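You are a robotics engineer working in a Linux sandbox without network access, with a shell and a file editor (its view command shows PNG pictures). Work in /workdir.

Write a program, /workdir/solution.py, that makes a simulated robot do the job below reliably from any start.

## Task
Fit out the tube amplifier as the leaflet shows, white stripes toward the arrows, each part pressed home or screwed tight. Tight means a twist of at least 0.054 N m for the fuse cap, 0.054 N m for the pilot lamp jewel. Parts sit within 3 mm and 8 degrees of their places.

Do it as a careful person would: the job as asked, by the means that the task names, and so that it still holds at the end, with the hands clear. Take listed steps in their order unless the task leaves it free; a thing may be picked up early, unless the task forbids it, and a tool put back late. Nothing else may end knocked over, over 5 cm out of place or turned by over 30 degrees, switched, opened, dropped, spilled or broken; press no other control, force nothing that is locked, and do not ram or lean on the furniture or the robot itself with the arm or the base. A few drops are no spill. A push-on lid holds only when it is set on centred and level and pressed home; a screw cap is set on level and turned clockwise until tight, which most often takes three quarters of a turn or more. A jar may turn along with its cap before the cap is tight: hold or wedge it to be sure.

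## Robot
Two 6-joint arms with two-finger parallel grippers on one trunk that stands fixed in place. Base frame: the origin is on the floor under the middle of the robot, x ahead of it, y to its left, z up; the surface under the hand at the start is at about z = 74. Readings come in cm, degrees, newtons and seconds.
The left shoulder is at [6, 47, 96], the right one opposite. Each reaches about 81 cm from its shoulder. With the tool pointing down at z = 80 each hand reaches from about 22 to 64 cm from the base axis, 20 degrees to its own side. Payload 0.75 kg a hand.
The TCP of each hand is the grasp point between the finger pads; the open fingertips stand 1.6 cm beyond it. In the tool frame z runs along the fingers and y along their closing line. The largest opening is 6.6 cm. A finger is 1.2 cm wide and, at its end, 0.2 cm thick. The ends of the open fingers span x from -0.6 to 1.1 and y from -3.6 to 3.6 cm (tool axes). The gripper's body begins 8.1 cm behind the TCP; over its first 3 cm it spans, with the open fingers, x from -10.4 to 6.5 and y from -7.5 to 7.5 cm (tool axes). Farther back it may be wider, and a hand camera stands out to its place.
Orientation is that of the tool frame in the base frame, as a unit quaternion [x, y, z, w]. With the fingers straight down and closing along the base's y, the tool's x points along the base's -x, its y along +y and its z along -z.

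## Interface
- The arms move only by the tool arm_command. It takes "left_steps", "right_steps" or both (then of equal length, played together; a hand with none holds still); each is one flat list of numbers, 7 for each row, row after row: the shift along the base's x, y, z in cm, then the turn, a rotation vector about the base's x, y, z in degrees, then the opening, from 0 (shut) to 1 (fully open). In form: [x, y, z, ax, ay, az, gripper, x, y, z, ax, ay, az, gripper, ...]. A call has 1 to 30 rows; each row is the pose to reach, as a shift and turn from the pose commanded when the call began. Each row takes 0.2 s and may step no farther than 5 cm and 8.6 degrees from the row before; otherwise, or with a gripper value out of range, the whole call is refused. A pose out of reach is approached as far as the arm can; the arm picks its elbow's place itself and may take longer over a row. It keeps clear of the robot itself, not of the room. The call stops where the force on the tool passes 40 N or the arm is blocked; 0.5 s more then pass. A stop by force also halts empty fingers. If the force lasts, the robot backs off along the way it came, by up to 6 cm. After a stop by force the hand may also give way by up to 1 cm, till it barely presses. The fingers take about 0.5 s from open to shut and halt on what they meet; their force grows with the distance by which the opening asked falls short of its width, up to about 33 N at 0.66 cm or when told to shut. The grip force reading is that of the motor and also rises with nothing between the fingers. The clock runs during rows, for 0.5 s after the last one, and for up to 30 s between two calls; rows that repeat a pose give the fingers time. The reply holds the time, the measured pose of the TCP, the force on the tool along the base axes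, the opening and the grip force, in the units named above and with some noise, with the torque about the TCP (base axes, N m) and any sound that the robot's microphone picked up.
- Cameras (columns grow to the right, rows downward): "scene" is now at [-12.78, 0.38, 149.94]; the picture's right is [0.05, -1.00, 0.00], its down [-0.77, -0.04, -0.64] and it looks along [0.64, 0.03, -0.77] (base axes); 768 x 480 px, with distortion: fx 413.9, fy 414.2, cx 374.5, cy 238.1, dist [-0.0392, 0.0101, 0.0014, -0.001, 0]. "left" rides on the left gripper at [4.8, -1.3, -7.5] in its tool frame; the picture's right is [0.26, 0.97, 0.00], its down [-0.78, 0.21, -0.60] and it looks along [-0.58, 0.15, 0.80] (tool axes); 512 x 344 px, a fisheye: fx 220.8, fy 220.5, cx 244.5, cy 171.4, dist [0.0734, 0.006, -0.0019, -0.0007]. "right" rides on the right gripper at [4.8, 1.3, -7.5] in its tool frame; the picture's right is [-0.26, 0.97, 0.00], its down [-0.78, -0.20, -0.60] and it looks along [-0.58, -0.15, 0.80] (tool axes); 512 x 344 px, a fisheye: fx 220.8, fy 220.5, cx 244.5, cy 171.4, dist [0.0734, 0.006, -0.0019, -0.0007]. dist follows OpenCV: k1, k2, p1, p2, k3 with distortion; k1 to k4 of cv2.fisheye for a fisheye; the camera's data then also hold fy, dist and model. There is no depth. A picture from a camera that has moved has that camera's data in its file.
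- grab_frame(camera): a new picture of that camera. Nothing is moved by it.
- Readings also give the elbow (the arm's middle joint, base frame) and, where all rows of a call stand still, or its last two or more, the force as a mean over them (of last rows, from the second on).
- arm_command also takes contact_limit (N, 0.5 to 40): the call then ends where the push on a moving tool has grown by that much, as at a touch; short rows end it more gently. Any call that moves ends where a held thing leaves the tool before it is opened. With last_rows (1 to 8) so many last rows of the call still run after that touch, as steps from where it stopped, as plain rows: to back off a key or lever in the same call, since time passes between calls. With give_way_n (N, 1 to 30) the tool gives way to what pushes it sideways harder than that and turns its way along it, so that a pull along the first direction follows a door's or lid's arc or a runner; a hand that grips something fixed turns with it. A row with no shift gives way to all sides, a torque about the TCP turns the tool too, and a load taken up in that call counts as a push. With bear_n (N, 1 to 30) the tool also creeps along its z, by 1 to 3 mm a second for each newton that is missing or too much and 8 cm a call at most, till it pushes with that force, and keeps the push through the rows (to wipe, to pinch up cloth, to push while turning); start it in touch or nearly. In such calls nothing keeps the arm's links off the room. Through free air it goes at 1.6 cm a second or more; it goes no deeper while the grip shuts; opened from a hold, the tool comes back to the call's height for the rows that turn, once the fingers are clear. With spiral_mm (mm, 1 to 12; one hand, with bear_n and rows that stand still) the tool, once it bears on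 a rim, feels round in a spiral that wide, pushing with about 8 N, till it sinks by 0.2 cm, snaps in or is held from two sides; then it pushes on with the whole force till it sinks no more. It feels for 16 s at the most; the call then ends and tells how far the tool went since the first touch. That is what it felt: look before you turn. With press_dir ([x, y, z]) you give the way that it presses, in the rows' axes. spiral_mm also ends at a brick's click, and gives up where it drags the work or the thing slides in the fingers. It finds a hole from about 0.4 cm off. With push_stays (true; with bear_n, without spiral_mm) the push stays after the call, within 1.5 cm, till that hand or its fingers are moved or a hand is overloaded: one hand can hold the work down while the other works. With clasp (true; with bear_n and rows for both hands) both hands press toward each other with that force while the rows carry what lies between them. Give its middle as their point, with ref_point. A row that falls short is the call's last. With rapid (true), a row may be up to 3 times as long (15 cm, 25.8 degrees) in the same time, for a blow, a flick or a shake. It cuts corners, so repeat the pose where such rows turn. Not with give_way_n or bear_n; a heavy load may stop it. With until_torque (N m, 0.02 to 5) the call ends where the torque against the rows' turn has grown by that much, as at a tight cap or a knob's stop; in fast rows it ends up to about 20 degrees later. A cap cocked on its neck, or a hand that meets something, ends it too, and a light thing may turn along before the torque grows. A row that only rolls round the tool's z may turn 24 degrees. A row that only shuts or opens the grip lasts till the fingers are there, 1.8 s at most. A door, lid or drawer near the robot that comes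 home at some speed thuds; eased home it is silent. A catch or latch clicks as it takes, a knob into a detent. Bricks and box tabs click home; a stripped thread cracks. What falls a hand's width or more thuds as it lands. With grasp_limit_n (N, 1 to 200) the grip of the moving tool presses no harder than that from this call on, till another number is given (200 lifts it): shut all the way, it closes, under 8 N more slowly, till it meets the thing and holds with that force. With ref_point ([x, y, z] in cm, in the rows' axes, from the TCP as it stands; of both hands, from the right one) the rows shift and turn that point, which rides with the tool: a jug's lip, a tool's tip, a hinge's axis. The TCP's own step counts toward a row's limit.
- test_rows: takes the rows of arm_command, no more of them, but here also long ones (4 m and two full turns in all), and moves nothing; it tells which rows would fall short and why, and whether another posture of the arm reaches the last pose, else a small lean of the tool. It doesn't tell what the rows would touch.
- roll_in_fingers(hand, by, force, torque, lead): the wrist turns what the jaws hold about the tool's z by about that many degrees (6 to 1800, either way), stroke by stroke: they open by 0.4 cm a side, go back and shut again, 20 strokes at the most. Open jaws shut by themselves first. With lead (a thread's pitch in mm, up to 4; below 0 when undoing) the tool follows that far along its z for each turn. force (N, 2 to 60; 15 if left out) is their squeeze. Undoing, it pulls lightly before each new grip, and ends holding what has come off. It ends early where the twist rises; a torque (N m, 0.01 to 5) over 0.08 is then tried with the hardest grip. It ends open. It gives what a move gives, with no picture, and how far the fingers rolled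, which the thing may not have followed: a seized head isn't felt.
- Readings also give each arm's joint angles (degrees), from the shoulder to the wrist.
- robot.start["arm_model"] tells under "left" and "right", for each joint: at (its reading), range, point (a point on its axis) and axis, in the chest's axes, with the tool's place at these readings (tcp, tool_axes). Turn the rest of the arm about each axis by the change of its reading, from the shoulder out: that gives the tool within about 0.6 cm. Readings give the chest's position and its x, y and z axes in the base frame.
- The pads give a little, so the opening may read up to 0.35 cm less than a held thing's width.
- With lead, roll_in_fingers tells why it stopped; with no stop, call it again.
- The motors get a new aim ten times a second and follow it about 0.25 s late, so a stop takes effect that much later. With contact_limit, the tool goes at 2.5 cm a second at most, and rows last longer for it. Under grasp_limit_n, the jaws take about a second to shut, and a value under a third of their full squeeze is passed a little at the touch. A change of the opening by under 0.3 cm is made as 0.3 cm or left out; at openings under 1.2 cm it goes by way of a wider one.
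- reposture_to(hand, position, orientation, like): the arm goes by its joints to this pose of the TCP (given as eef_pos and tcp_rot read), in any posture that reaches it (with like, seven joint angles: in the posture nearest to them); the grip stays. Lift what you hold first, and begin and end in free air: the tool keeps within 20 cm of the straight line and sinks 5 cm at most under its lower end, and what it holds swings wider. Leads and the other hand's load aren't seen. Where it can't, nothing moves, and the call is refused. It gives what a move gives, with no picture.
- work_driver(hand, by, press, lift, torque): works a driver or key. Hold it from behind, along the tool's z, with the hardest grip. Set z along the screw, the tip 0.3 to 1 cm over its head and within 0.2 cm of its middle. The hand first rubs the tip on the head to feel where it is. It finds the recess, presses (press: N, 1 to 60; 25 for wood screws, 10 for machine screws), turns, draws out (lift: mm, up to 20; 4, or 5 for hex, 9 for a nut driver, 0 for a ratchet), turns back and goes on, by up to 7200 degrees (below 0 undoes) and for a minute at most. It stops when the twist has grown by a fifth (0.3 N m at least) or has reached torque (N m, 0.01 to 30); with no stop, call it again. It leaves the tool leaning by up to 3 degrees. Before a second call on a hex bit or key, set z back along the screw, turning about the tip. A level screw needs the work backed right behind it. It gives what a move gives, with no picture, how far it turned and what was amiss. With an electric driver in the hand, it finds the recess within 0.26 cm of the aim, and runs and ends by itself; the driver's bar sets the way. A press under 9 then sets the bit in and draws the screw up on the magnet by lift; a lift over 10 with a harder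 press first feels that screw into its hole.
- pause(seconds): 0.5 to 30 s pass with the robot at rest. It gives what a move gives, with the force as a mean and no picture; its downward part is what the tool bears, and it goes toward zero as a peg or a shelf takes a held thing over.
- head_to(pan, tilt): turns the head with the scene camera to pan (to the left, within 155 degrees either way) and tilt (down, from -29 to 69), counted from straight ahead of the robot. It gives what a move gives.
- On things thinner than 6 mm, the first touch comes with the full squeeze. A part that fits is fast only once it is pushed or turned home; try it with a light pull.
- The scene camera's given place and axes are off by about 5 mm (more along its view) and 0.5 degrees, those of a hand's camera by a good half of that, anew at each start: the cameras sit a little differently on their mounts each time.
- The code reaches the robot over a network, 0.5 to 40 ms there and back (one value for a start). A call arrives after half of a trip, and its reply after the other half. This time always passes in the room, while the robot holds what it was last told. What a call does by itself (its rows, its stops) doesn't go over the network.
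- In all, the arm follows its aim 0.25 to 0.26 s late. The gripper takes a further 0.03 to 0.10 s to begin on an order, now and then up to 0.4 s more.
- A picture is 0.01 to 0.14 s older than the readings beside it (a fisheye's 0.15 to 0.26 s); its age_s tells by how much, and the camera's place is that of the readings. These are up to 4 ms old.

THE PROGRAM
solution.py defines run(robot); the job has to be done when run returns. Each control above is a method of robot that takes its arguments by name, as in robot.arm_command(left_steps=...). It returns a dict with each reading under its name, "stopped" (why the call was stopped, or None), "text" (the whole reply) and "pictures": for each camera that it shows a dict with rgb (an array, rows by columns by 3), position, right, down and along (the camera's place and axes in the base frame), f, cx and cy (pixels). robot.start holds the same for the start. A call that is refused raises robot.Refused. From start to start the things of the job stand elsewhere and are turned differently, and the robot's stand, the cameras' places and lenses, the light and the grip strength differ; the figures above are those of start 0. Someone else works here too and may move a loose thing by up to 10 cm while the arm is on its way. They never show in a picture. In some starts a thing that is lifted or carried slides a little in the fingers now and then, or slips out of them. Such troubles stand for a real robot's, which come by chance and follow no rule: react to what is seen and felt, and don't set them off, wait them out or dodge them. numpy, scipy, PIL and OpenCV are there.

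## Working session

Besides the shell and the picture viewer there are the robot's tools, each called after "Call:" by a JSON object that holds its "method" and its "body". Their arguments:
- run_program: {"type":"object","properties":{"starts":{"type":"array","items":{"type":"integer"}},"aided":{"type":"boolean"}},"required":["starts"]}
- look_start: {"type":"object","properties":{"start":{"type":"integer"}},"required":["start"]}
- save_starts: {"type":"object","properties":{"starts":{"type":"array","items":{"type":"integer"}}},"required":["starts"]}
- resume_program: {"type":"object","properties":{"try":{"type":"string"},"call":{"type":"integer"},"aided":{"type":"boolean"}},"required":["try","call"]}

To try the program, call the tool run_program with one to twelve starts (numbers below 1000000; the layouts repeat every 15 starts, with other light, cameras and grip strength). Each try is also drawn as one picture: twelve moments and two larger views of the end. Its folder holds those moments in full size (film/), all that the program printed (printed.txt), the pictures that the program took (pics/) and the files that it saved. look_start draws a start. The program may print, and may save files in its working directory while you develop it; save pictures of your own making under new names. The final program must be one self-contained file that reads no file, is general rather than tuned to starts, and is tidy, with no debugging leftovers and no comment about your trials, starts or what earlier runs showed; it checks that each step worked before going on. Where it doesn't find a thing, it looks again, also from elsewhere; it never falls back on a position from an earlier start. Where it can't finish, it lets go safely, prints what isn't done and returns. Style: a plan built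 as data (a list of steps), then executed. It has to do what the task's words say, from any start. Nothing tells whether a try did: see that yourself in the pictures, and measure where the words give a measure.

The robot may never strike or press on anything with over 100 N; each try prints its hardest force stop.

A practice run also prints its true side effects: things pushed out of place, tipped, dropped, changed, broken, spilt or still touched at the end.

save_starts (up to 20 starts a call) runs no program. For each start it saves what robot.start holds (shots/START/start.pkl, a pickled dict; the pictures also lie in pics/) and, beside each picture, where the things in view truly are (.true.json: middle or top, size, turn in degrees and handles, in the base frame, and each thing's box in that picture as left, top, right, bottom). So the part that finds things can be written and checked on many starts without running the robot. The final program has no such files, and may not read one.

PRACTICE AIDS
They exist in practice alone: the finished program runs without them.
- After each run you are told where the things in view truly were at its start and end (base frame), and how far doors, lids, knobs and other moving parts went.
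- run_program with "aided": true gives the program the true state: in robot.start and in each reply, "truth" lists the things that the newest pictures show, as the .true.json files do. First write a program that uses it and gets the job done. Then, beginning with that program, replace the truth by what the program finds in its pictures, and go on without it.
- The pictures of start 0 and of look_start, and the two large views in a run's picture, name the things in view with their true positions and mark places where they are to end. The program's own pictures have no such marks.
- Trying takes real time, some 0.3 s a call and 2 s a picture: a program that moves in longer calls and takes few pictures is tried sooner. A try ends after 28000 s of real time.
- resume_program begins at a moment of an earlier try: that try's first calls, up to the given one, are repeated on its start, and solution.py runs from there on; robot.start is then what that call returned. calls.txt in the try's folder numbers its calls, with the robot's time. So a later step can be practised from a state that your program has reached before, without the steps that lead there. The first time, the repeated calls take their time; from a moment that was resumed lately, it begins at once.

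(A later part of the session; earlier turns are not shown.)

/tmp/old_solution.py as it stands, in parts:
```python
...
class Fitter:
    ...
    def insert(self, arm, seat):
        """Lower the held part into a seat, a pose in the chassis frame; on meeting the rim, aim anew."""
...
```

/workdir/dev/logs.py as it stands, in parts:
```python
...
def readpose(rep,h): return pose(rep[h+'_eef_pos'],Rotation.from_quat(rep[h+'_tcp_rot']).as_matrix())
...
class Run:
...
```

```bash
cd /workdir; for d in runs/032*; do echo $d; awk '/===== jewel/{f=1} /===== knob/{f=0} f' $d/printed.txt | grep -E "stroke|END|view|lower|took|tight" | cut -c1-150 | head -16; done
```

```text
runs/032_start66
[824]  lower h 0.07 off [ 0.05 -0.05] rot [ 0.  -0.3  0. ] F [-1.2, -0.3, 4.7]
[825]  took opening 2.04 of 2.20 pad off [ 0.06 -0.08  0.05]
[828]  view None fits 0.63 0.62 moved [ 0.01 -0.    0.01]  marks [None] at [-14.91  -8.85   3.5 ] yaw -22.5 tilt [-0.1  0. ] 
[830]  view None fits 0.55 0.61 moved [ 0.03  0.01 -0.01]  marks [None] at [-14.95  -8.96   2.55] yaw -22.4 tilt [-0.1  0.2] 
[835]  lower h 0.02 off [-0.05 -0.02] rot [0.3 0.4 0. ] F [-3.4, 4.2, 4.2]
[837]   stroke head -54 twist 0.030 open 2.07 pad off [-0.1   0.09  0.12] 
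[845]   stroke head -57 twist 0.056 open 2.15 pad off [ 0.07 -0.18 -0.03] 
[851]   stroke head -57 twist -0.065 open 2.15 pad off [-0.   -0.03 -0.13] 
[859]   stroke head -57 twist -0.023 open 2.15 pad off [ 0.03 -0.08  0.02] 
[865]   stroke head -57 twist -0.085 open 2.15 pad off [ 0.   -0.07 -0.12] 
[872]   stroke head -57 twist 0.139 open 2.07 pad off [ 0.   -0.08 -0.12] 
[879]   stroke head -57 twist 0.018 open 2.07 pad off [-0.03  0.01 -0.19] 
[885]   stroke head -57 twist -0.009 open 2.07 pad off [-0.07  0.05 -0.21] 
[891]   stroke head -57 twist -0.050 open 2.07 pad off [-0.01 -0.04 -0.18] 
[897]   stroke head -57 twist -0.013 open 2.07 pad off [-0.05  0.02 -0.21] 
[903]   stroke head -57 twist 0.047 open 2.07 pad off [-0.1   0.1  -0.21] 
runs/032_start67
[771]  lower h 0.04 off [0.04 0.03] rot [-0.2 -0.3 -0.1] F [1.5, -0.2, 5.0]
[772]  took opening 2.03 of 2.20 pad off [0.03 0.07 0.03]
[775]  view None fits 0.46 0.46 moved [ 0.02  0.06 -0.  ]  marks [None] at [-15.1   -8.93   3.48] yaw -17.1 tilt [-0.1  0.3] 
[777]  view None fits 0.62 0.62 moved [0.02 0.05 0.03]  marks [None] at [-15.    -8.9    2.65] yaw -17.2 tilt [-0.2 -0.4] 
[783]  lower h 0.32 off [ 0.16 -0.04] rot [ 0.3 -0.4 -0. ] F [-6.1, 4.3, 14.3]
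[787]  view None fits 0.60 0.55 moved [0.03 0.07 0.06]  marks [None] at [-14.96  -8.94   2.6 ] yaw -17.3 tilt [-0.2  0.3] 
[795]  lower h 0.28 off [0.13 0.02] rot [0.7 1.  0.1] F [-6.2, 5.8, 12.9]
[799]  view None fits 0.53 0.51 moved [0.03 0.07 0.05]  marks [None] at [-15.08  -8.92   2.45] yaw -17.4 tilt [-0.   0.1] 
[806]  lower h 0.00 off [0.04 0.08] rot [0.8 0.1 0. ] F [-3.9, 5.7, 5.4]
[808]   stroke head -60 twist -0.005 open 2.06 pad off [-0.01 -0.07  0.05] 
[813]   stroke head -63 twist 0.123 open 2.03 pad off [ 0.01 -0.09 -0.1 ] 
[819]   stroke head -63 twist -0.013 open 2.09 pad off [ 0.01 -0.08 -0.1 ] 
[825]   stroke head -63 twist -0.044 open 2.12 pad off [ 0.02 -0.08 -0.08] 
[831]   stroke head -63 twist -0.028 open 2.09 pad off [-0.   -0.03 -0.11] 
[837]   stroke head -63 twist -0.006 open 2.09 pad off [-0.09  0.12 -0.16] 
[843]   stroke head -63 twist 0.063 open 2.09 pad off [-0.1   0.15 -0.17] 
runs/032_start68
[709]  lower h 0.03 off [0.04 0.04] rot [-0.2 -0.2  0.2] F [2.3, -0.8, 6.2]
[710]  took opening 2.04 of 2.20 pad off [0.06 0.05 0.03]
[713]  view None fits 0.31 0.52 moved [ 0.07  0.12 -0.27]  marks [None] at [-15.13  -9.04   3.38] yaw -14.7 tilt [-1.5  3.9] 
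[716]  view None fits 0.49 0.53 moved [-0.    0.06 -0.03]  marks [None] at [-15.    -9.2    2.56] yaw -14.9 tilt [ 1.8 -3.1] 
[723]  lower h 0.04 off [-0.01  0.04] rot [0.4 1.2 0.4] F [-4.8, 4.4, 5.5]
[725]   stroke head -53 twist -0.052 open 2.07 pad off [ 0.01 -0.02  0.09] 
[731]   stroke head -54 twist -0.013 open 2.09 pad off [-0.02 -0.01 -0.1 ] 
[738]   stroke head -53 twist -0.031 open 2.14 pad off [ 0.01 -0.   -0.14] 
[746]   stroke head -54 twist -0.022 open 2.12 pad off [ 0.03 -0.07 -0.09] 
[755]   stroke head -54 twist -0.039 open 2.07 pad off [-0.09  0.12 -0.12] 
[761]   stroke head -53 twist 0.032 open 2.12 pad off [ 0.01 -0.08 -0.01] 
[766]   stroke head -53 twist 0.000 open 2.11 pad off [-0.07  0.09 -0.08] 
[775]   stroke head -53 twist 0.034 open 2.09 pad off [-0.11  0.13 -0.08] 
[783]   stroke head -53 twist -0.036 open 2.11 pad off [-0.09  0.08 -0.13] 
[790]   stroke head -53 twist -0.019 open 2.11 pad off [-0.06  0.07 -0.08] 
[797]   stroke head -53 twist -0.038 open 2.11 pad off [-0.11  0.15 -0.03] 
runs/032_start71
[890]  lower h -0.02 off [-0.1   0.05] rot [-0.2  0.   0.3] F [2.0, -2.2, 12.2]
[891]  took opening 2.02 of 2.20 pad off [0.04 0.11 0.01]
[894]  view None fits 0.52 0.52 moved [-0.01  0.02  0.05]  marks [None] at [-15.13  -9.1    3.78] yaw -10.4 tilt [ 0.1 -0.1] 
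[896]  view None fits 0.52 0.55 moved [-0.01  0.05  0.05]  marks [None] at [-15.05  -9.08   2.69] yaw -10.2 tilt [0.2 0.1] 
[902]  lower h 0.08 off [-0.06  0.01] rot [0.5 0.9 0.2] F [-12.7, 11.9, 9.0]
[904]   stroke head -59 twist -0.040 open 2.05 pad off [-0.01 -0.06  0.09] 
[909]   stroke head -63 twist -0.041 open 2.05 pad off [-0.02 -0.07 -0.08] 
[914]   stroke head -63 twist -0.051 open 2.09 pad off [-0.04 -0.02  0.03] 
[919]   stroke head -63 twist -0.057 open 2.12 pad off [-0.04 -0.03 -0.09] 
[926]   stroke head -63 twist -0.046 open 2.09 pad off [-0.08  0.01 -0.13] 
[931]   stroke head -62 twist 0.091 open 2.09 pad off [-0.07  0.08 -0.12] 
[936]   stroke head -62 twist 0.074 open 2.09 pad off [-0.09  0.05 -0.11] 
[942]   stroke head -62 twist 0.064 open 2.09 pad off [-0.14  0.19 -0.15] 
[947]   stroke head -62 twist 0.066 open 2.09 pad off [-0.14  0.16 -0.13] 
[952]   stroke head -62 twist 0.075 open 2.09 pad off [-0.11  0.15 -0.14] 
[956]  END fit 0.87 [-0.01  0.01  0.04] tilt 0.4 marks None 
runs/032_start72
[636]  lower h -0.03 off [0.   0.04] rot [ 0.1 -0.2  0.1] F [-2.4, 2.6, 7.1]
[637]  took opening 2.03 of 2.20 pad off [ 0.01  0.03 -0.03]
[641]  view None fits 0.64 0.71 moved [-0.08  0.01  0.11]  marks [None] at [-15.05  -9.04   3.64] yaw -78.0 tilt [ 0.4 -1.2] 
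[643]  view None fits 0.66 0.71 moved [-0.04  0.03  0.04]  marks [None] at [-15.05  -8.96   2.56] yaw -78.0 tilt [-0.4  1. ] 
[651]  lower h 0.07 off [-0.03  0.06] rot [1.3 0.9 0.4] F [-6.8, 6.4, 7.8]
[653]   stroke head -66 twist -0.057 open 2.06 pad off [ 0.01 -0.04  0.01] 
[660]   stroke head -66 twist -0.026 open 2.03 pad off [ 0.03 -0.08 -0.12] 
[665]   stroke head -66 twist 0.094 open 2.06 pad off [-0.01 -0.05 -0.13] 
[670]   stroke head -66 twist -0.091 open 2.06 pad off [-0.   -0.04 -0.08] 
[675]   stroke head -66 twist -0.007 open 2.09 pad off [-0.01 -0.   -0.14] 
[680]   stroke head -66 twist -0.027 open 2.12 pad off [ 0.01 -0.01 -0.16] 
[685]   stroke head -66 twist -0.015 open 2.12 pad off [-0.04  0.09 -0.17] 
[691]   stroke head -66 twist -0.027 open 2.12 pad off [-0.07  0.09 -0.17] 
[696]   stroke head -66 twist -0.004 open 2.12 pad off [-0.06  0.07 -0.18] 
[703]   stroke head -66 twist -0.005 open 2.12 pad off [-0.03  0.02 -0.17] 
[708]   stroke head -66 twist -0.011 open 2.12 pad off [-0.03  0.09 -0.18] 
runs/032_start73
[698]  lower h 0.05 off [-0.09 -0.03] rot [-0.1 -0.2  0. ] F [0.7, -0.4, 4.2]
[699]  took opening 2.08 of 2.20 pad off [-0.1  -0.02  0.04]
[702]  view None fits 0.50 0.54 moved [ 0.    0.02 -0.  ]  marks [None] at [-14.97  -8.96   3.56] yaw -14.8 tilt [-0.3 -0. ] 
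[704]  view None fits 0.48 0.53 moved [0.01 0.01 0.01]  marks [None] at [-15.04  -9.06   2.61] yaw -14.8 tilt [-0.1 -0. ] 
[711]  lower h 0.02 off [-0.03 -0.02] rot [0.6 0.  0. ] F [-8.0, 6.9, 7.3]
[713]   stroke head -54 twist -0.039 open 2.12 pad off [ 0.01 -0.01  0.1 ] 
[719]   stroke head -54 twist -0.038 open 2.08 pad off [ 0.   -0.02 -0.1 ] 
[725]   stroke head -54 twist -0.022 open 2.08 pad off [-0.05  0.03 -0.14] 
[731]   stroke head -54 twist -0.057 open 2.12 pad off [-0.01  0.02 -0.05] 
[737]   stroke head -54 twist -0.044 open 2.08 pad off [-0.17  0.22 -0.18] 
[744]   stroke head -54 twist -0.031 open 2.08 pad off [-0.08  0.05 -0.12] 
[749]   stroke head -53 twist 0.065 open 2.15 pad off [-0.02  0.03 -0.21] 
[754]   stroke head -53 twist 0.146 open 2.15 pad off [-0.09  0.06 -0.24] 
[759]   stroke head -53 twist 0.085 open 2.15 pad off [-0.05  0.03 -0.26] 
[767]   stroke head -53 twist 0.048 open 2.12 pad off [-0.1   0.1  -0.25] 
[773]   stroke head -54 twist 0.042 open 2.12 pad off [-0.13  0.12 -0.25] 
runs/032_start74
[1019]  lower h 0.06 off [-0.03 -0.05] rot [ 0.2 -0.3 -0. ] F [-3.3, 0.8, 5.6]
[1020]  took opening 2.11 of 2.20 pad off [ 0.01 -0.07  0.05]
[1024]  view None fits 0.48 0.48 moved [-0.06  0.06 -0.02]  marks [None] at [-15.17  -9.21   3.39] yaw -69.9 tilt [-0.1  0.4] 
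[1026]  view None fits 0.63 0.52 moved [-0.04  0.03 -0.  ]  marks [None] at [-14.97  -9.12   2.74] yaw -69.9 tilt [-0. -0.] TRUE d [ 0.08 -0.27 -0.04]
[1035]  lower h 0.03 off [-0.04  0.03] rot [ 0.9  0.2 -0. ] F [-1.2, 1.6, 6.2]
[1037]   stroke head -54 twist -0.019 open 2.15 pad off [-0.02 -0.02  0.11] 
[1043]   stroke head -57 twist -0.063 open 2.15 pad off [-0.02  0.   -0.06] 
[1049]   stroke head -57 twist -0.025 open 2.08 pad off [-0.03  0.03 -0.11] 
[1055]   stroke head -57 twist -0.050 open 2.08 pad off [-0.03  0.01 -0.11] 
[1061]   stroke head -57 twist -0.035 open 2.05 pad off [-0.02 -0.03 -0.05] 
[1067]   stroke head -57 twist 0.100 open 2.11 pad off [-0.07  0.08 -0.17] 
[1073]   stroke head -56 twist 0.068 open 2.11 pad off [-0.11  0.15 -0.17] 
[1080]   stroke head -57 twist 0.068 open 2.08 pad off [-0.25  0.3  -0.23] 
[1086]   stroke head -57 twist 0.066 open 2.08 pad off [-0.26  0.32 -0.23] 
[1092]   stroke head -57 twist 0.102 open 2.11 pad off [-0.1   0.13 -0.17] 
[1096]  END fit 0.84 [0.   0.02 0.09] tilt 0.5 marks None TRUE d [ 0.02 -0.28 -0.03] yaw -159 tilt 0
runs/032_start77
[1112]  lower h 0.01 off [0.08 0.04] rot [-0.  -0.2  0.2] F [4.1, -0.3, 4.9]
[1113]  took opening 2.02 of 2.20 pad off [0.07 0.05 0.  ]
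[1116]  view None fits 0.56 0.65 moved [-0.    0.01 -0.11]  marks [None] at [-15.16  -8.91   3.44] yaw -29.0 tilt [-1.1  3.2] 
[1118]  view None fits 0.75 0.78 moved [ 0.02  0.02 -0.03]  marks [None] at [-15.07  -8.87   2.75] yaw -29.2 tilt [ 0.8 -2.8] 
[1127]  lower h -0.08 off [0.12 0.03] rot [-0.1  1.   0.5] F [-8.6, 5.9, 16.4]
[1129]   stroke head -54 twist -0.063 open 2.05 pad off [ 0.03 -0.08 -0.  ] 
[1134]   stroke head -56 twist -0.017 open 2.08 pad off [ 0.03 -0.06 -0.13] 
[1139]   stroke head -56 twist -0.064 open 2.08 pad off [ 0.02 -0.06 -0.09] 
[1145]   stroke head -57 twist -0.074 open 2.13 pad off [-0.   -0.04 -0.1 ] 
[1152]   stroke head -56 twist -0.042 open 2.11 pad off [-0.   -0.02 -0.12] 
[1157]   stroke head -56 twist -0.003 open 2.11 pad off [-0.06  0.08 -0.15] 
[1162]   stroke head -56 twist 0.030 open 2.11 pad off [-0.1   0.15 -0.19] 
[1167]   stroke head -56 twist 0.069 open 2.08 pad off [-0.11  0.17 -0.17] 
[1172]   stroke head -56 twist 0.037 open 2.11 pad off [-0.09  0.12 -0.17] 
[1177]   stroke head -56 twist 0.025 open 2.08 pad off [-0.11  0.16 -0.16] 
[1181]  END fit 0.85 [-0.01  0.02  0.06] tilt 0.4 marks None 
```

```bash
cd /workdir; cat > dev/t47.py <<'E'
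from logs import *
R=Run(sys.argv[1]); a,b=map(int,sys.argv[2:4])
for n,nm,kw,r in R.log:
    if a<=n<=b and not nm.startswith('note') and nm!='grab_frame':
        if n==a: print(r['text']); print({k:v for k,v in r.items() if k not in('text','pictures','truth')})
        rows=np.array(kw.get('left_steps',[0]*7)).reshape(-1,7)
        P=readpose(r,'left')
        print(n,len(rows),rows[-1],'| z %.2f'%P[2,3],'J6 %.2f'%r['left_joint angles'][6],'M',np.array(r['left_moment']),'F',np.array(r['left_wrist_force']),r['left_opening'],r['left_finger_force'])
E
python3 dev/t47.py 032_start72 652 710
```

```text
clock: 1092.0
left_eef_pos: [39.08, 13.77, 81.99]
left_tcp_rot: [-0.113, 0.987, 0.014, 0.114]
left_wrist_force: [-9.6, 9.8, 7.6]
left_mean force: [-9.46, 9.32, 6.35]
left_moment: [-0.18, -0.21, -0.07]
left_opening: 2.06
left_finger_force: 14.2
left_joint angles: [50.2, 30.3, 0.0, 95.2, -15.6, 49.6, 72.9]
left_elbow: [19.0, 31.39, 118.89]
right_eef_pos: [21.87, -51.67, 104.99]
right_tcp_rot: [0.025, 1.0, -0.017, -0.002]
right_wrist_force: [0.6, -0.2, -0.3]
right_mean force: [0.33, -0.08, 0.18]
right_moment: [0.01, 0.06, 0.03]
right_opening: 2.84
right_finger_force: 0.1
right_joint angles: [-14.0, -37.4, 0.0, 124.5, -2.0, 92.8, -11.2]
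right_elbow: [-7.11, -43.7, 123.41]
left joints allow a turn about the tool's z of: [240.0, -100.0]
chest position: [-0.02, 0.0, 96.01]
chest axes: [[1.0, 0.0, 0.0002], [0.0, 1.0, -0.0001], [-0.0002, 0.0001, 1.0]]
head pan, tilt: [0.0, 47.9]
{'stopped': None, 'clock': 1092.0, 'left_eef_pos': [39.08, 13.77, 81.99], 'left_tcp_rot': [-0.113, 0.987, 0.014, 0.114], 'left_wrist_force': [-9.6, 9.8, 7.6], 'left_mean force': [-9.46, 9.32, 6.35], 'left_moment': [-0.18, -0.21, -0.07], 'left_opening': 2.06, 'left_finger_force': 14.2, 'left_joint angles': [50.2, 30.3, 0.0, 95.2, -15.6, 49.6, 72.9], 'left_elbow': [19.0, 31.39, 118.89], 'right_eef_pos': [21.87, -51.67, 104.99], 'right_tcp_rot': [0.025, 1.0, -0.017, -0.002], 'right_wrist_force': [0.6, -0.2, -0.3], 'right_mean force': [0.33, -0.08, 0.18], 'right_moment': [0.01, 0.06, 0.03], 'right_opening': 2.84, 'right_finger_force': 0.1, 'right_joint angles': [-14.0, -37.4, 0.0, 124.5, -2.0, 92.8, -11.2], 'right_elbow': [-7.11, -43.7, 123.41], "left joints allow a turn about the tool's z of": [240.0, -100.0], 'chest position': [-0.02, 0.0, 96.01], 'chest axes': [[1.0, 0.0, 0.0002], [0.0, 1.0, -0.0001], [-0.0002, 0.0001, 1.0]], 'head pan, tilt': [0.0, 47.9]}
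652 4 [0. 0. 0. 0. 0. 0. 0.] | z 81.99 J6 72.90 M [-0.18 -0.21 -0.07] F [-9.6  9.8  7.6] 2.06 14.2
653 16 [ -0.09   0.55  -0.38   2.82  -0.59 -77.44   0.  ] | z 81.83 J6 -23.90 M [-0.19 -0.33 -0.02] F [-9.8  8.4  5.7] 2.06 13.8
654 2 [ 0.13 -0.24  1.03 -0.84 -1.12  0.15  0.  ] | z 81.84 J6 -23.90 M [-0.21 -0.3  -0.02] F [-4.2  2.8 -0.4] 2.06 13.8
655 4 [0.   0.   0.   0.   0.   0.   0.45] | z 81.86 J6 -23.90 M [-0.11 -0.13  0.03] F [-1.5  2.  -1.8] 3.04 0.1
656 25 [  0.08  -0.23  -0.71  -8.19   1.6  131.64   0.45] | z 81.75 J6 125.70 M [-0.24 -0.25 -0.15] F [-8.5  8.2  2.6] 3.04 0.0
657 3 [-0.06  0.09  0.01  0.26  0.16  0.07  0.45] | z 81.75 J6 125.70 M [-0.13 -0.17 -0.12] F [-5.3  4.6  2.9] 3.04 0.0
658 3 [-0.06  0.1   0.01  0.28  0.17  0.07  0.45] | z 81.73 J6 125.70 M [-0.3  -0.26 -0.13] F [-5.3  6.6  0.4] 3.04 0.1
659 4 [0. 0. 0. 0. 0. 0. 0.] | z 81.72 J6 125.60 M [-0.03  0.03  0.01] F [-2.2  2.7  1.7] 2.03 9.9
660 25 [  -0.06    0.26   -0.33    6.7     0.31 -132.03    0.  ] | z 81.70 J6 -24.40 M [-0.01 -0.46  0.06] F [-9.8  6.9  2.7] 2.03 10.5
661 2 [ 0.14 -0.25  0.89 -0.9  -0.89 -0.14  0.  ] | z 81.71 J6 -24.50 M [-0.08 -0.4   0.06] F [-5.6  4.7 -4.2] 2.03 10.3
662 4 [0.   0.   0.   0.   0.   0.   0.45] | z 81.73 J6 -25.10 M [ 0.2   0.11 -0.06] F [-0.6 -0.1 -1.3] 3.02 0.0
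663 25 [  0.05  -0.2   -0.58  -7.93   1.64 131.94   0.45] | z 81.75 J6 125.70 M [-0.32 -0.14 -0.1 ] F [-8.9 10.3  1.8] 3.02 0.1
664 4 [0. 0. 0. 0. 0. 0. 0.] | z 81.74 J6 125.70 M [-0.28 -0.34 -0.09] F [-10.3  10.7   3.8] 2.09 9.9
665 25 [  -0.19    0.45   -0.31    7.36   -0.15 -131.88    0.  ] | z 81.69 J6 -24.10 M [-0.21 -0.05  0.08] F [-7.   5.5  4.3] 2.06 10.2
666 2 [ 0.1  -0.22  0.88 -0.93 -0.84  0.27  0.  ] | z 81.70 J6 -24.10 M [-0.24 -0.28 -0.03] F [-3.5  2.8 -2.5] 2.06 10.8
667 4 [0.   0.   0.   0.   0.   0.   0.45] | z 81.72 J6 -24.10 M [-0.28 -0.26  0.06] F [-2.5  2.2 -2. ] 3.07 0.0
668 25 [  0.09  -0.23  -0.57  -7.85   1.63 131.53   0.45] | z 81.83 J6 125.70 M [-0.25 -0.31 -0.19] F [-8.   9.2  2.7] 3.04 0.0
669 4 [0. 0. 0. 0. 0. 0. 0.] | z 81.80 J6 125.60 M [ 0.06 -0.06 -0.03] F [-6.9  6.   6.1] 2.06 9.7
670 25 [  -0.19    0.45   -0.31    7.36   -0.15 -131.88    0.  ] | z 81.74 J6 -24.50 M [-0.17 -0.39 -0.04] F [-8.8  8.2  4.4] 2.06 9.7
671 2 [ 0.11 -0.21  0.93 -0.84 -0.79 -0.15  0.  ] | z 81.75 J6 -24.60 M [-0.21 -0.38 -0.06] F [-3.9  2.3 -3.5] 2.06 9.4
672 4 [0.   0.   0.   0.   0.   0.   0.45] | z 81.77 J6 -24.60 M [-0.24 -0.27  0.02] F [-3.6  3.8 -1.7] 2.96 0.1
673 25 [  0.08  -0.24  -0.62  -7.85   1.52 131.95   0.45] | z 81.73 J6 125.40 M [-0.28 -0.23 -0.14] F [-8.5  8.4  1.5] 2.96 0.1
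674 4 [0. 0. 0. 0. 0. 0. 0.] | z 81.72 J6 125.70 M [-0.26 -0.24 -0.1 ] F [-9.9 10.2  2.6] 2.09 9.8
675 25 [  -0.19    0.45   -0.31    7.36   -0.15 -131.88    0.  ] | z 81.68 J6 -23.80 M [-0.19 -0.22  0.01] F [-6.3  5.2  4. ] 2.09 10.1
676 2 [ 0.09 -0.18  0.86 -0.95 -1.09  0.29  0.  ] | z 81.69 J6 -23.80 M [-0.02 -0.06 -0.01] F [-0.1 -0.5 -0.5] 2.09 9.8
677 4 [0.   0.   0.   0.   0.   0.   0.45] | z 81.70 J6 -24.50 M [ 0.3   0.26 -0.09] F [ 4.1 -4.3  0.3] 2.99 0.1
678 25 [  0.1   -0.27  -0.56  -8.12   1.78 131.49   0.45] | z 81.80 J6 125.60 M [-0.31 -0.26 -0.18] F [-9.6 11.2  0.6] 2.99 0.0
679 4 [0. 0. 0. 0. 0. 0. 0.] | z 81.78 J6 125.70 M [ 0.18 -0.01  0.02] F [-6.5  6.4  5.6] 2.09 10.2
680 25 [  -0.19    0.45   -0.31    7.36   -0.15 -131.88    0.  ] | z 81.66 J6 -24.30 M [-0.11 -0.27  0.01] F [-9.4  6.8  3. ] 2.12 10.3
681 2 [ 0.12 -0.18  0.85 -0.8  -0.67  0.1   0.  ] | z 81.67 J6 -24.30 M [-0.19 -0.33  0.01] F [-4.5  2.2 -3.3] 2.12 10.9
682 4 [0.   0.   0.   0.   0.   0.   0.45] | z 81.68 J6 -24.90 M [ 0.2   0.17 -0.06] F [ 2.1 -2.8 -1.2] 3.02 0.0
683 25 [  0.07  -0.27  -0.54  -7.72   1.4  131.72   0.45] | z 81.75 J6 125.90 M [-0.29 -0.24 -0.21] F [-9.2 10.8  0.8] 3.02 0.0
684 4 [0. 0. 0. 0. 0. 0. 0.] | z 81.72 J6 125.60 M [0.24 0.04 0.01] F [-2.9  1.   4.6] 2.12 9.9
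685 25 [  -0.19    0.45   -0.31    7.36   -0.15 -131.88    0.  ] | z 81.65 J6 -24.10 M [-0.08 -0.35  0.04] F [-11.5   9.1   5. ] 2.12 10.3
686 2 [ 0.07 -0.09  0.83 -0.72 -0.98  0.14  0.  ] | z 81.66 J6 -24.10 M [-0.18 -0.33  0.02] F [-6.1  4.3 -3.2] 2.12 10.3
687 4 [0.   0.   0.   0.   0.   0.   0.45] | z 81.69 J6 -23.80 M [0.25 0.34 0.01] F [ 4.1 -3.3  1.1] 3.02 0.1
688 25 [  0.12  -0.36  -0.52  -8.11   1.47 131.66   0.45] | z 81.69 J6 125.60 M [ 0.08 -0.04 -0.06] F [-2.3  1.   2.2] 3.02 0.1
689 3 [-0.05  0.11  0.13  0.46  0.25  0.17  0.45] | z 81.72 J6 125.90 M [-0.37 -0.12 -0.05] F [-3.7  5.3  1.5] 3.02 0.1
690 4 [0. 0. 0. 0. 0. 0. 0.] | z 81.76 J6 125.80 M [-0.32 -0.23 -0.08] F [-8.6 10.9  0.3] 2.12 9.7
691 25 [  -0.13    0.34   -0.44    6.84    0.26 -132.06    0.  ] | z 81.65 J6 -24.40 M [-0.07 -0.35  0.03] F [-11.3   9.4   5.4] 2.12 10.7
692 2 [ 0.05 -0.07  0.83 -0.89 -0.59  0.24  0.  ] | z 81.66 J6 -24.40 M [-0.22 -0.38  0.07] F [-3.4  2.9 -0.1] 2.12 10.4
693 4 [0.   0.   0.   0.   0.   0.   0.45] | z 81.68 J6 -24.40 M [-0.14 -0.16  0.01] F [-3.1  1.6 -1.2] 3.02 0.1
694 25 [  0.14  -0.38  -0.52  -7.58   1.46 131.57   0.45] | z 81.74 J6 125.70 M [-0.26 -0.26 -0.17] F [-9.7 11.3  2.2] 3.02 0.0
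695 4 [0. 0. 0. 0. 0. 0. 0.] | z 81.74 J6 126.00 M [-0.26 -0.26 -0.09] F [-9.5  9.7  2.7] 2.12 9.6
696 25 [  -0.19    0.45   -0.31    7.36   -0.15 -131.88    0.  ] | z 81.64 J6 -24.50 M [-0.09 -0.4   0.06] F [-11.4  10.7   6. ] 2.12 10.5
697 2 [ 0.06 -0.1   0.82 -0.72 -0.58 -0.01  0.  ] | z 81.65 J6 -24.50 M [-0.21 -0.35  0.03] F [-2.2  2.7 -3.5] 2.12 10.5
698 4 [0.   0.   0.   0.   0.   0.   0.45] | z 81.68 J6 -25.10 M [ 0.19  0.1  -0.05] F [-0.7 -0.2 -0.6] 3.02 0.0
699 25 [  0.13  -0.35  -0.51  -7.66   1.27 131.83   0.45] | z 81.72 J6 125.50 M [-0.24 -0.24 -0.12] F [-6.7  8.6  1.4] 3.02 0.1
700 3 [-0.07  0.11  0.01  0.26  0.14  0.33  0.45] | z 81.70 J6 125.70 M [-0.3  -0.21 -0.16] F [-8.6  9.7  1.3] 3.02 0.0
701 3 [-0.07 -0.14  0.05  0.36 -0.55 -0.54  0.45] | z 81.84 J6 126.10 M [-0.39 -0.12 -0.06] F [-8.9 10.7  1.7] 3.02 0.0
702 4 [0. 0. 0. 0. 0. 0. 0.] | z 81.85 J6 126.30 M [-0.36 -0.2  -0.14] F [-6.6  8.5  1.6] 2.12 9.6
703 25 [  -0.05    0.49   -0.37    7.51    0.76 -131.63    0.  ] | z 81.65 J6 -24.30 M [-0.11 -0.31  0.04] F [-9.5  7.4  5.9] 2.12 10.6
704 2 [ 0.08 -0.15  0.83 -0.73 -0.85 -0.14  0.  ] | z 81.66 J6 -24.30 M [-0.2  -0.31  0.05] F [-5.4  4.6 -1.9] 2.12 10.3
705 4 [0.   0.   0.   0.   0.   0.   0.45] | z 81.69 J6 -24.30 M [-0.22 -0.22  0.02] F [-4.9  4.4 -1. ] 3.02 0.0
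706 25 [  0.11  -0.3   -0.52  -7.97   1.44 131.94   0.45] | z 81.72 J6 125.70 M [-0.3  -0.21 -0.12] F [-7.8 10.   1.4] 3.02 0.1
707 4 [0. 0. 0. 0. 0. 0. 0.] | z 81.71 J6 125.70 M [-0.3  -0.23 -0.1 ] F [-9.7  9.5  3.3] 2.12 9.9
708 25 [  -0.19    0.45   -0.31    7.36   -0.15 -131.88    0.  ] | z 81.64 J6 -24.30 M [-0.03 -0.24  0.03] F [-10.4   9.4   6.4] 2.12 10.2
709 2 [ 0.09 -0.08  0.82 -0.73 -0.56  0.15  0.  ] | z 81.65 J6 -24.50 M [-0.18 -0.3   0.  ] F [-3.1  2.7 -1.3] 2.12 10.5
710 4 [0.   0.   0.   0.   0.   0.   0.45] | z 81.66 J6 -24.50 M [-0.08 -0.2   0.  ] F [-2.2  2.1 -0.5] 3.02 0.0
```

```bash
cd /workdir; ls runs/032_start72 | head -20; sed -n 650,662p runs/032_start72/calls.txt
```

```text
calls.txt
film
film.png
log.pkl
pics
printed.txt
solution.py
650 1089.5 s arm_command
651 1090.7 s arm_command
652 1092.0 s arm_command
653 1095.7 s arm_command
654 1096.6 s arm_command
655 1098.2 s arm_command
656 1103.7 s arm_command
657 1104.8 s arm_command
658 1105.9 s arm_command
659 1108.2 s arm_command
660 1113.8 s arm_command
661 1114.7 s arm_command
662 1116.2 s arm_command
```

```bash
cd /workdir; cat > dev/t48.py <<'E'
from logs import *
for run in sys.argv[1:]:
    R=Run(run); print(run)
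    last=None
    for n,r in R.replies.items():
        for t in r.get('truth') or []:
            if ('jewel' in t['name'] or 'fuse cap' in t['name']) and r.get('pictures'):
                s=(t['name'],t['centre'],t.get('yaw'),t.get('tilt'),t.get('foot_top_z'))
                if s!=last: print('  ',n,list(r['pictures']),s)
                last=s
E
python3 dev/t48.py 032_start74 032_start72 032_start67 | cut -c1-160 | head -60; python3 - <<'E'
import sys; sys.path.insert(0,'/workdir/dev')
from logs import *
R=Run('032_start72')
for t in R.log[0][3]['truth']: print(t['name'],end='; ')
E
```

```text
032_start74
   936 ['scene'] ('fuse cap', [38.1, -18.6, 75.2], -87.0, 0, [74.0, 76.5])
   995 ['scene'] ('pilot lamp jewel', [28.3, 33.2, 74.9], -88.0, 0, [74.0, 75.9])
   998 ['left'] ('fuse cap', [38.1, -18.6, 75.2], -87.0, 0, [74.0, 76.5])
   998 ['left'] ('pilot lamp jewel', [28.3, 33.2, 74.9], -88.0, 0, [74.0, 75.9])
   1002 ['scene'] ('fuse cap', [38.1, -18.6, 75.2], -87.0, 0, [74.0, 76.5])
   1002 ['scene'] ('pilot lamp jewel', [28.3, 33.2, 74.9], -88.0, 0, [74.0, 75.9])
   1004 ['scene'] ('fuse cap', [38.1, -18.6, 75.2], -87.0, 0, [74.0, 76.5])
   1004 ['scene'] ('pilot lamp jewel', [28.3, 33.2, 74.9], -88.0, 0, [74.0, 75.9])
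   1006 ['scene'] ('fuse cap', [38.1, -18.6, 75.2], -87.0, 0, [74.0, 76.5])
   1006 ['scene'] ('pilot lamp jewel', [28.3, 33.2, 74.9], -88.0, 0, [74.0, 75.9])
   1008 ['scene'] ('fuse cap', [38.1, -18.6, 75.2], -87.0, 0, [74.0, 76.5])
   1008 ['scene'] ('pilot lamp jewel', [28.3, 33.2, 74.9], -88.0, 0, [74.0, 75.9])
   1010 ['left'] ('fuse cap', [38.1, -18.6, 75.2], -87.0, 0, [74.0, 76.5])
   1010 ['left'] ('pilot lamp jewel', [28.3, 33.2, 74.9], -88.0, 0, [74.0, 75.9])
   1012 ['left'] ('fuse cap', [38.1, -18.6, 75.2], -87.0, 0, [74.0, 76.5])
   1015 ['left'] ('pilot lamp jewel', [28.3, 33.2, 74.9], -88.0, 0, [74.0, 75.9])
   1017 ['left'] ('fuse cap', [38.1, -18.6, 75.2], -87.0, 0, [74.0, 76.5])
   1017 ['left'] ('pilot lamp jewel', [28.3, 33.2, 74.9], -88.0, 0, [74.0, 75.9])
   1024 ['left'] ('fuse cap', [38.1, -18.6, 75.2], -87.0, 0, [74.0, 76.5])
   1026 ['left'] ('pilot lamp jewel', [45.5, 11.8, 83.3], 116.0, 0, [82.3, 84.2])
   1096 ['left'] ('fuse cap', [38.1, -18.6, 75.2], -87.0, 0, [74.0, 76.5])
   1096 ['left'] ('pilot lamp jewel', [45.6, 11.9, 81.0], 115.0, 0, [80.0, 81.9])
   1101 ['right'] ('fuse cap', [38.1, -18.6, 75.2], -87.0, 0, [74.0, 76.5])
   1101 ['right'] ('pilot lamp jewel', [45.6, 11.9, 81.0], 115.0, 0, [80.0, 81.9])
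   1105 ['scene'] ('fuse cap', [38.1, -18.6, 75.2], -87.0, 0, [74.0, 76.5])
   1105 ['scene'] ('pilot lamp jewel', [45.6, 11.9, 81.0], 115.0, 0, [80.0, 81.9])
   1108 ['right'] ('fuse cap', [38.1, -18.6, 75.2], -87.0, 0, [74.0, 76.5])
   1108 ['right'] ('pilot lamp jewel', [45.6, 11.9, 81.0], 115.0, 0, [80.0, 81.9])
   1112 ['scene'] ('fuse cap', [38.1, -18.6, 75.2], -87.0, 0, [74.0, 76.5])
   1112 ['scene'] ('pilot lamp jewel', [45.6, 11.9, 81.0], 115.0, 0, [80.0, 81.9])
   1115 ['right'] ('fuse cap', [38.1, -18.6, 75.2], -87.0, 0, [74.0, 76.5])
   1115 ['right'] ('pilot lamp jewel', [45.6, 11.9, 81.0], 115.0, 0, [80.0, 81.9])
   1118 ['right'] ('fuse cap', [38.1, -18.6, 75.2], -87.0, 0, [74.0, 76.5])
   1118 ['right'] ('pilot lamp jewel', [45.6, 11.9, 81.0], 115.0, 0, [80.0, 81.9])
   1125 ['right'] ('fuse cap', [38.1, -18.6, 75.2], -87.0, 0, [74.0, 76.5])
   1125 ['right'] ('pilot lamp jewel', [45.6, 11.9, 81.0], 115.0, 0, [80.0, 81.9])
   1127 ['right'] ('fuse cap', [38.1, -18.6, 75.2], -87.0, 0, [74.0, 76.5])
   1127 ['right'] ('pilot lamp jewel', [45.6, 11.9, 81.0], 115.0, 0, [80.0, 81.9])
   1143 ['right'] ('fuse cap', [38.1, -18.6, 75.2], -87.0, 0, [74.0, 76.5])
   1143 ['right'] ('pilot lamp jewel', [45.6, 11.9, 81.0], 115.0, 0, [80.0, 81.9])
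   1146 ['right'] ('fuse cap', [38.1, -18.6, 75.2], -87.0, 0, [74.0, 76.5])
   1146 ['right'] ('pilot lamp jewel', [45.6, 11.9, 81.0], 115.0, 0, [80.0, 81.9])
   1150 ['scene'] ('fuse cap', [38.1, -18.6, 75.2], -87.0, 0, [74.0, 76.5])
   1150 ['scene'] ('pilot lamp jewel', [45.6, 11.9, 81.0], 115.0, 0, [80.0, 81.9])
   1152 ['scene'] ('fuse cap', [38.1, -18.6, 75.2], -87.0, 0, [74.0, 76.5])
   1152 ['scene'] ('pilot lamp jewel', [45.6, 11.9, 81.0], 115.0, 0, [80.0, 81.9])
   1154 ['scene'] ('fuse cap', [38.1, -18.6, 75.2], -87.0, 0, [74.0, 76.5])
   1154 ['scene'] ('pilot lamp jewel', [45.6, 11.9, 81.0], 115.0, 0, [80.0, 81.9])
   1156 ['scene'] ('fuse cap', [38.1, -18.6, 75.2], -87.0, 0, [74.0, 76.5])
   1156 ['scene'] ('pilot lamp jewel', [45.6, 11.9, 81.0], 115.0, 0, [80.0, 81.9])
   1158 ['left'] ('fuse cap', [38.1, -18.6, 75.2], -87.0, 0, [74.0, 76.5])
   1158 ['left'] ('pilot lamp jewel', [45.6, 11.9, 81.0], 115.0, 0, [80.0, 81.9])
   1160 ['left'] ('fuse cap', [38.1, -18.6, 75.2], -87.0, 0, [74.0, 76.5])
   1176 ['left'] ('pilot lamp jewel', [45.6, 11.9, 81.0], 115.0, 0, [80.0, 81.9])
   1178 ['left'] ('fuse cap', [38.1, -18.6, 75.2], -87.0, 0, [74.0, 76.5])
   1182 ['left'] ('pilot lamp jewel', [45.6, 11.9, 81.0], 115.0, 0, [80.0, 81.9])
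   1185 ['right'] ('fuse cap', [38.1, -18.6, 75.2], -87.0, 0, [74.0, 76.5])
   1185 ['right'] ('pilot lamp jewel', [45.6, 11.9, 81.0], 115.0, 0, [80.0, 81.9])
   1187 ['right'] ('fuse cap', [38.1, -18.6, 75.2], -87.0, 0, [74.0, 76.5])
amplifier chassis; power tube; power tube; power tube; power tube; rectifier tube; plug-in capacitor; plug-in capacitor; preamp tube; tube shield; control knob; preamp tube; tube shield; control knob; preamp tube; tube shield; 
```

```bash
cd /workdir; cat > dev/t48.py <<'E'
from logs import *
for run in sys.argv[1:]:
    R=Run(run); print(run)
    last={}
    for n,r in R.replies.items():
        for t in r.get('truth') or []:
            if ('jewel' in t['name'] or 'fuse cap' in t['name']) and r.get('pictures'):
                s=(t['name'],t['centre'],t.get('yaw'),t.get('tilt'),t.get('foot_top_z'))
                if s!=last.get(t['name']): print('  ',n,list(r['pictures']),s)
                last[t['name']]=s
E
python3 dev/t48.py $(ls runs | grep -E "^03[2]|^027") | cut -c1-160 | head -80
```

```text
027_start60
027_start61
027_start62
027_start63
027_start64
   788 ['scene'] ('fuse cap', [45.4, -8.7, 82.1], 132.0, 0, [80.8, 83.3])
   788 ['scene'] ('pilot lamp jewel', [40.3, 12.0, 81.0], 145.0, 0, [80.0, 81.9])
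027_start65
   795 ['scene'] ('fuse cap', [46.6, -6.5, 82.1], 33.0, 0, [80.8, 83.3])
   795 ['scene'] ('pilot lamp jewel', [42.6, 14.5, 81.0], 62.0, 0, [80.0, 81.9])
027_start69
   1041 ['scene'] ('fuse cap', [52.6, -8.4, 82.1], 8.0, 0, [80.8, 83.3])
   1041 ['scene'] ('pilot lamp jewel', [49.6, 12.7, 81.0], -155.0, 0, [80.0, 81.9])
027_start70
032_start66
032_start67
032_start68
032_start71
032_start72
   777 ['right'] ('fuse cap', [41.6, -6.6, 82.1], 122.0, 0, [80.8, 83.3])
032_start73
032_start74
   936 ['scene'] ('fuse cap', [38.1, -18.6, 75.2], -87.0, 0, [74.0, 76.5])
   995 ['scene'] ('pilot lamp jewel', [28.3, 33.2, 74.9], -88.0, 0, [74.0, 75.9])
   1026 ['left'] ('pilot lamp jewel', [45.5, 11.8, 83.3], 116.0, 0, [82.3, 84.2])
   1096 ['left'] ('pilot lamp jewel', [45.6, 11.9, 81.0], 115.0, 0, [80.0, 81.9])
032_start77
```

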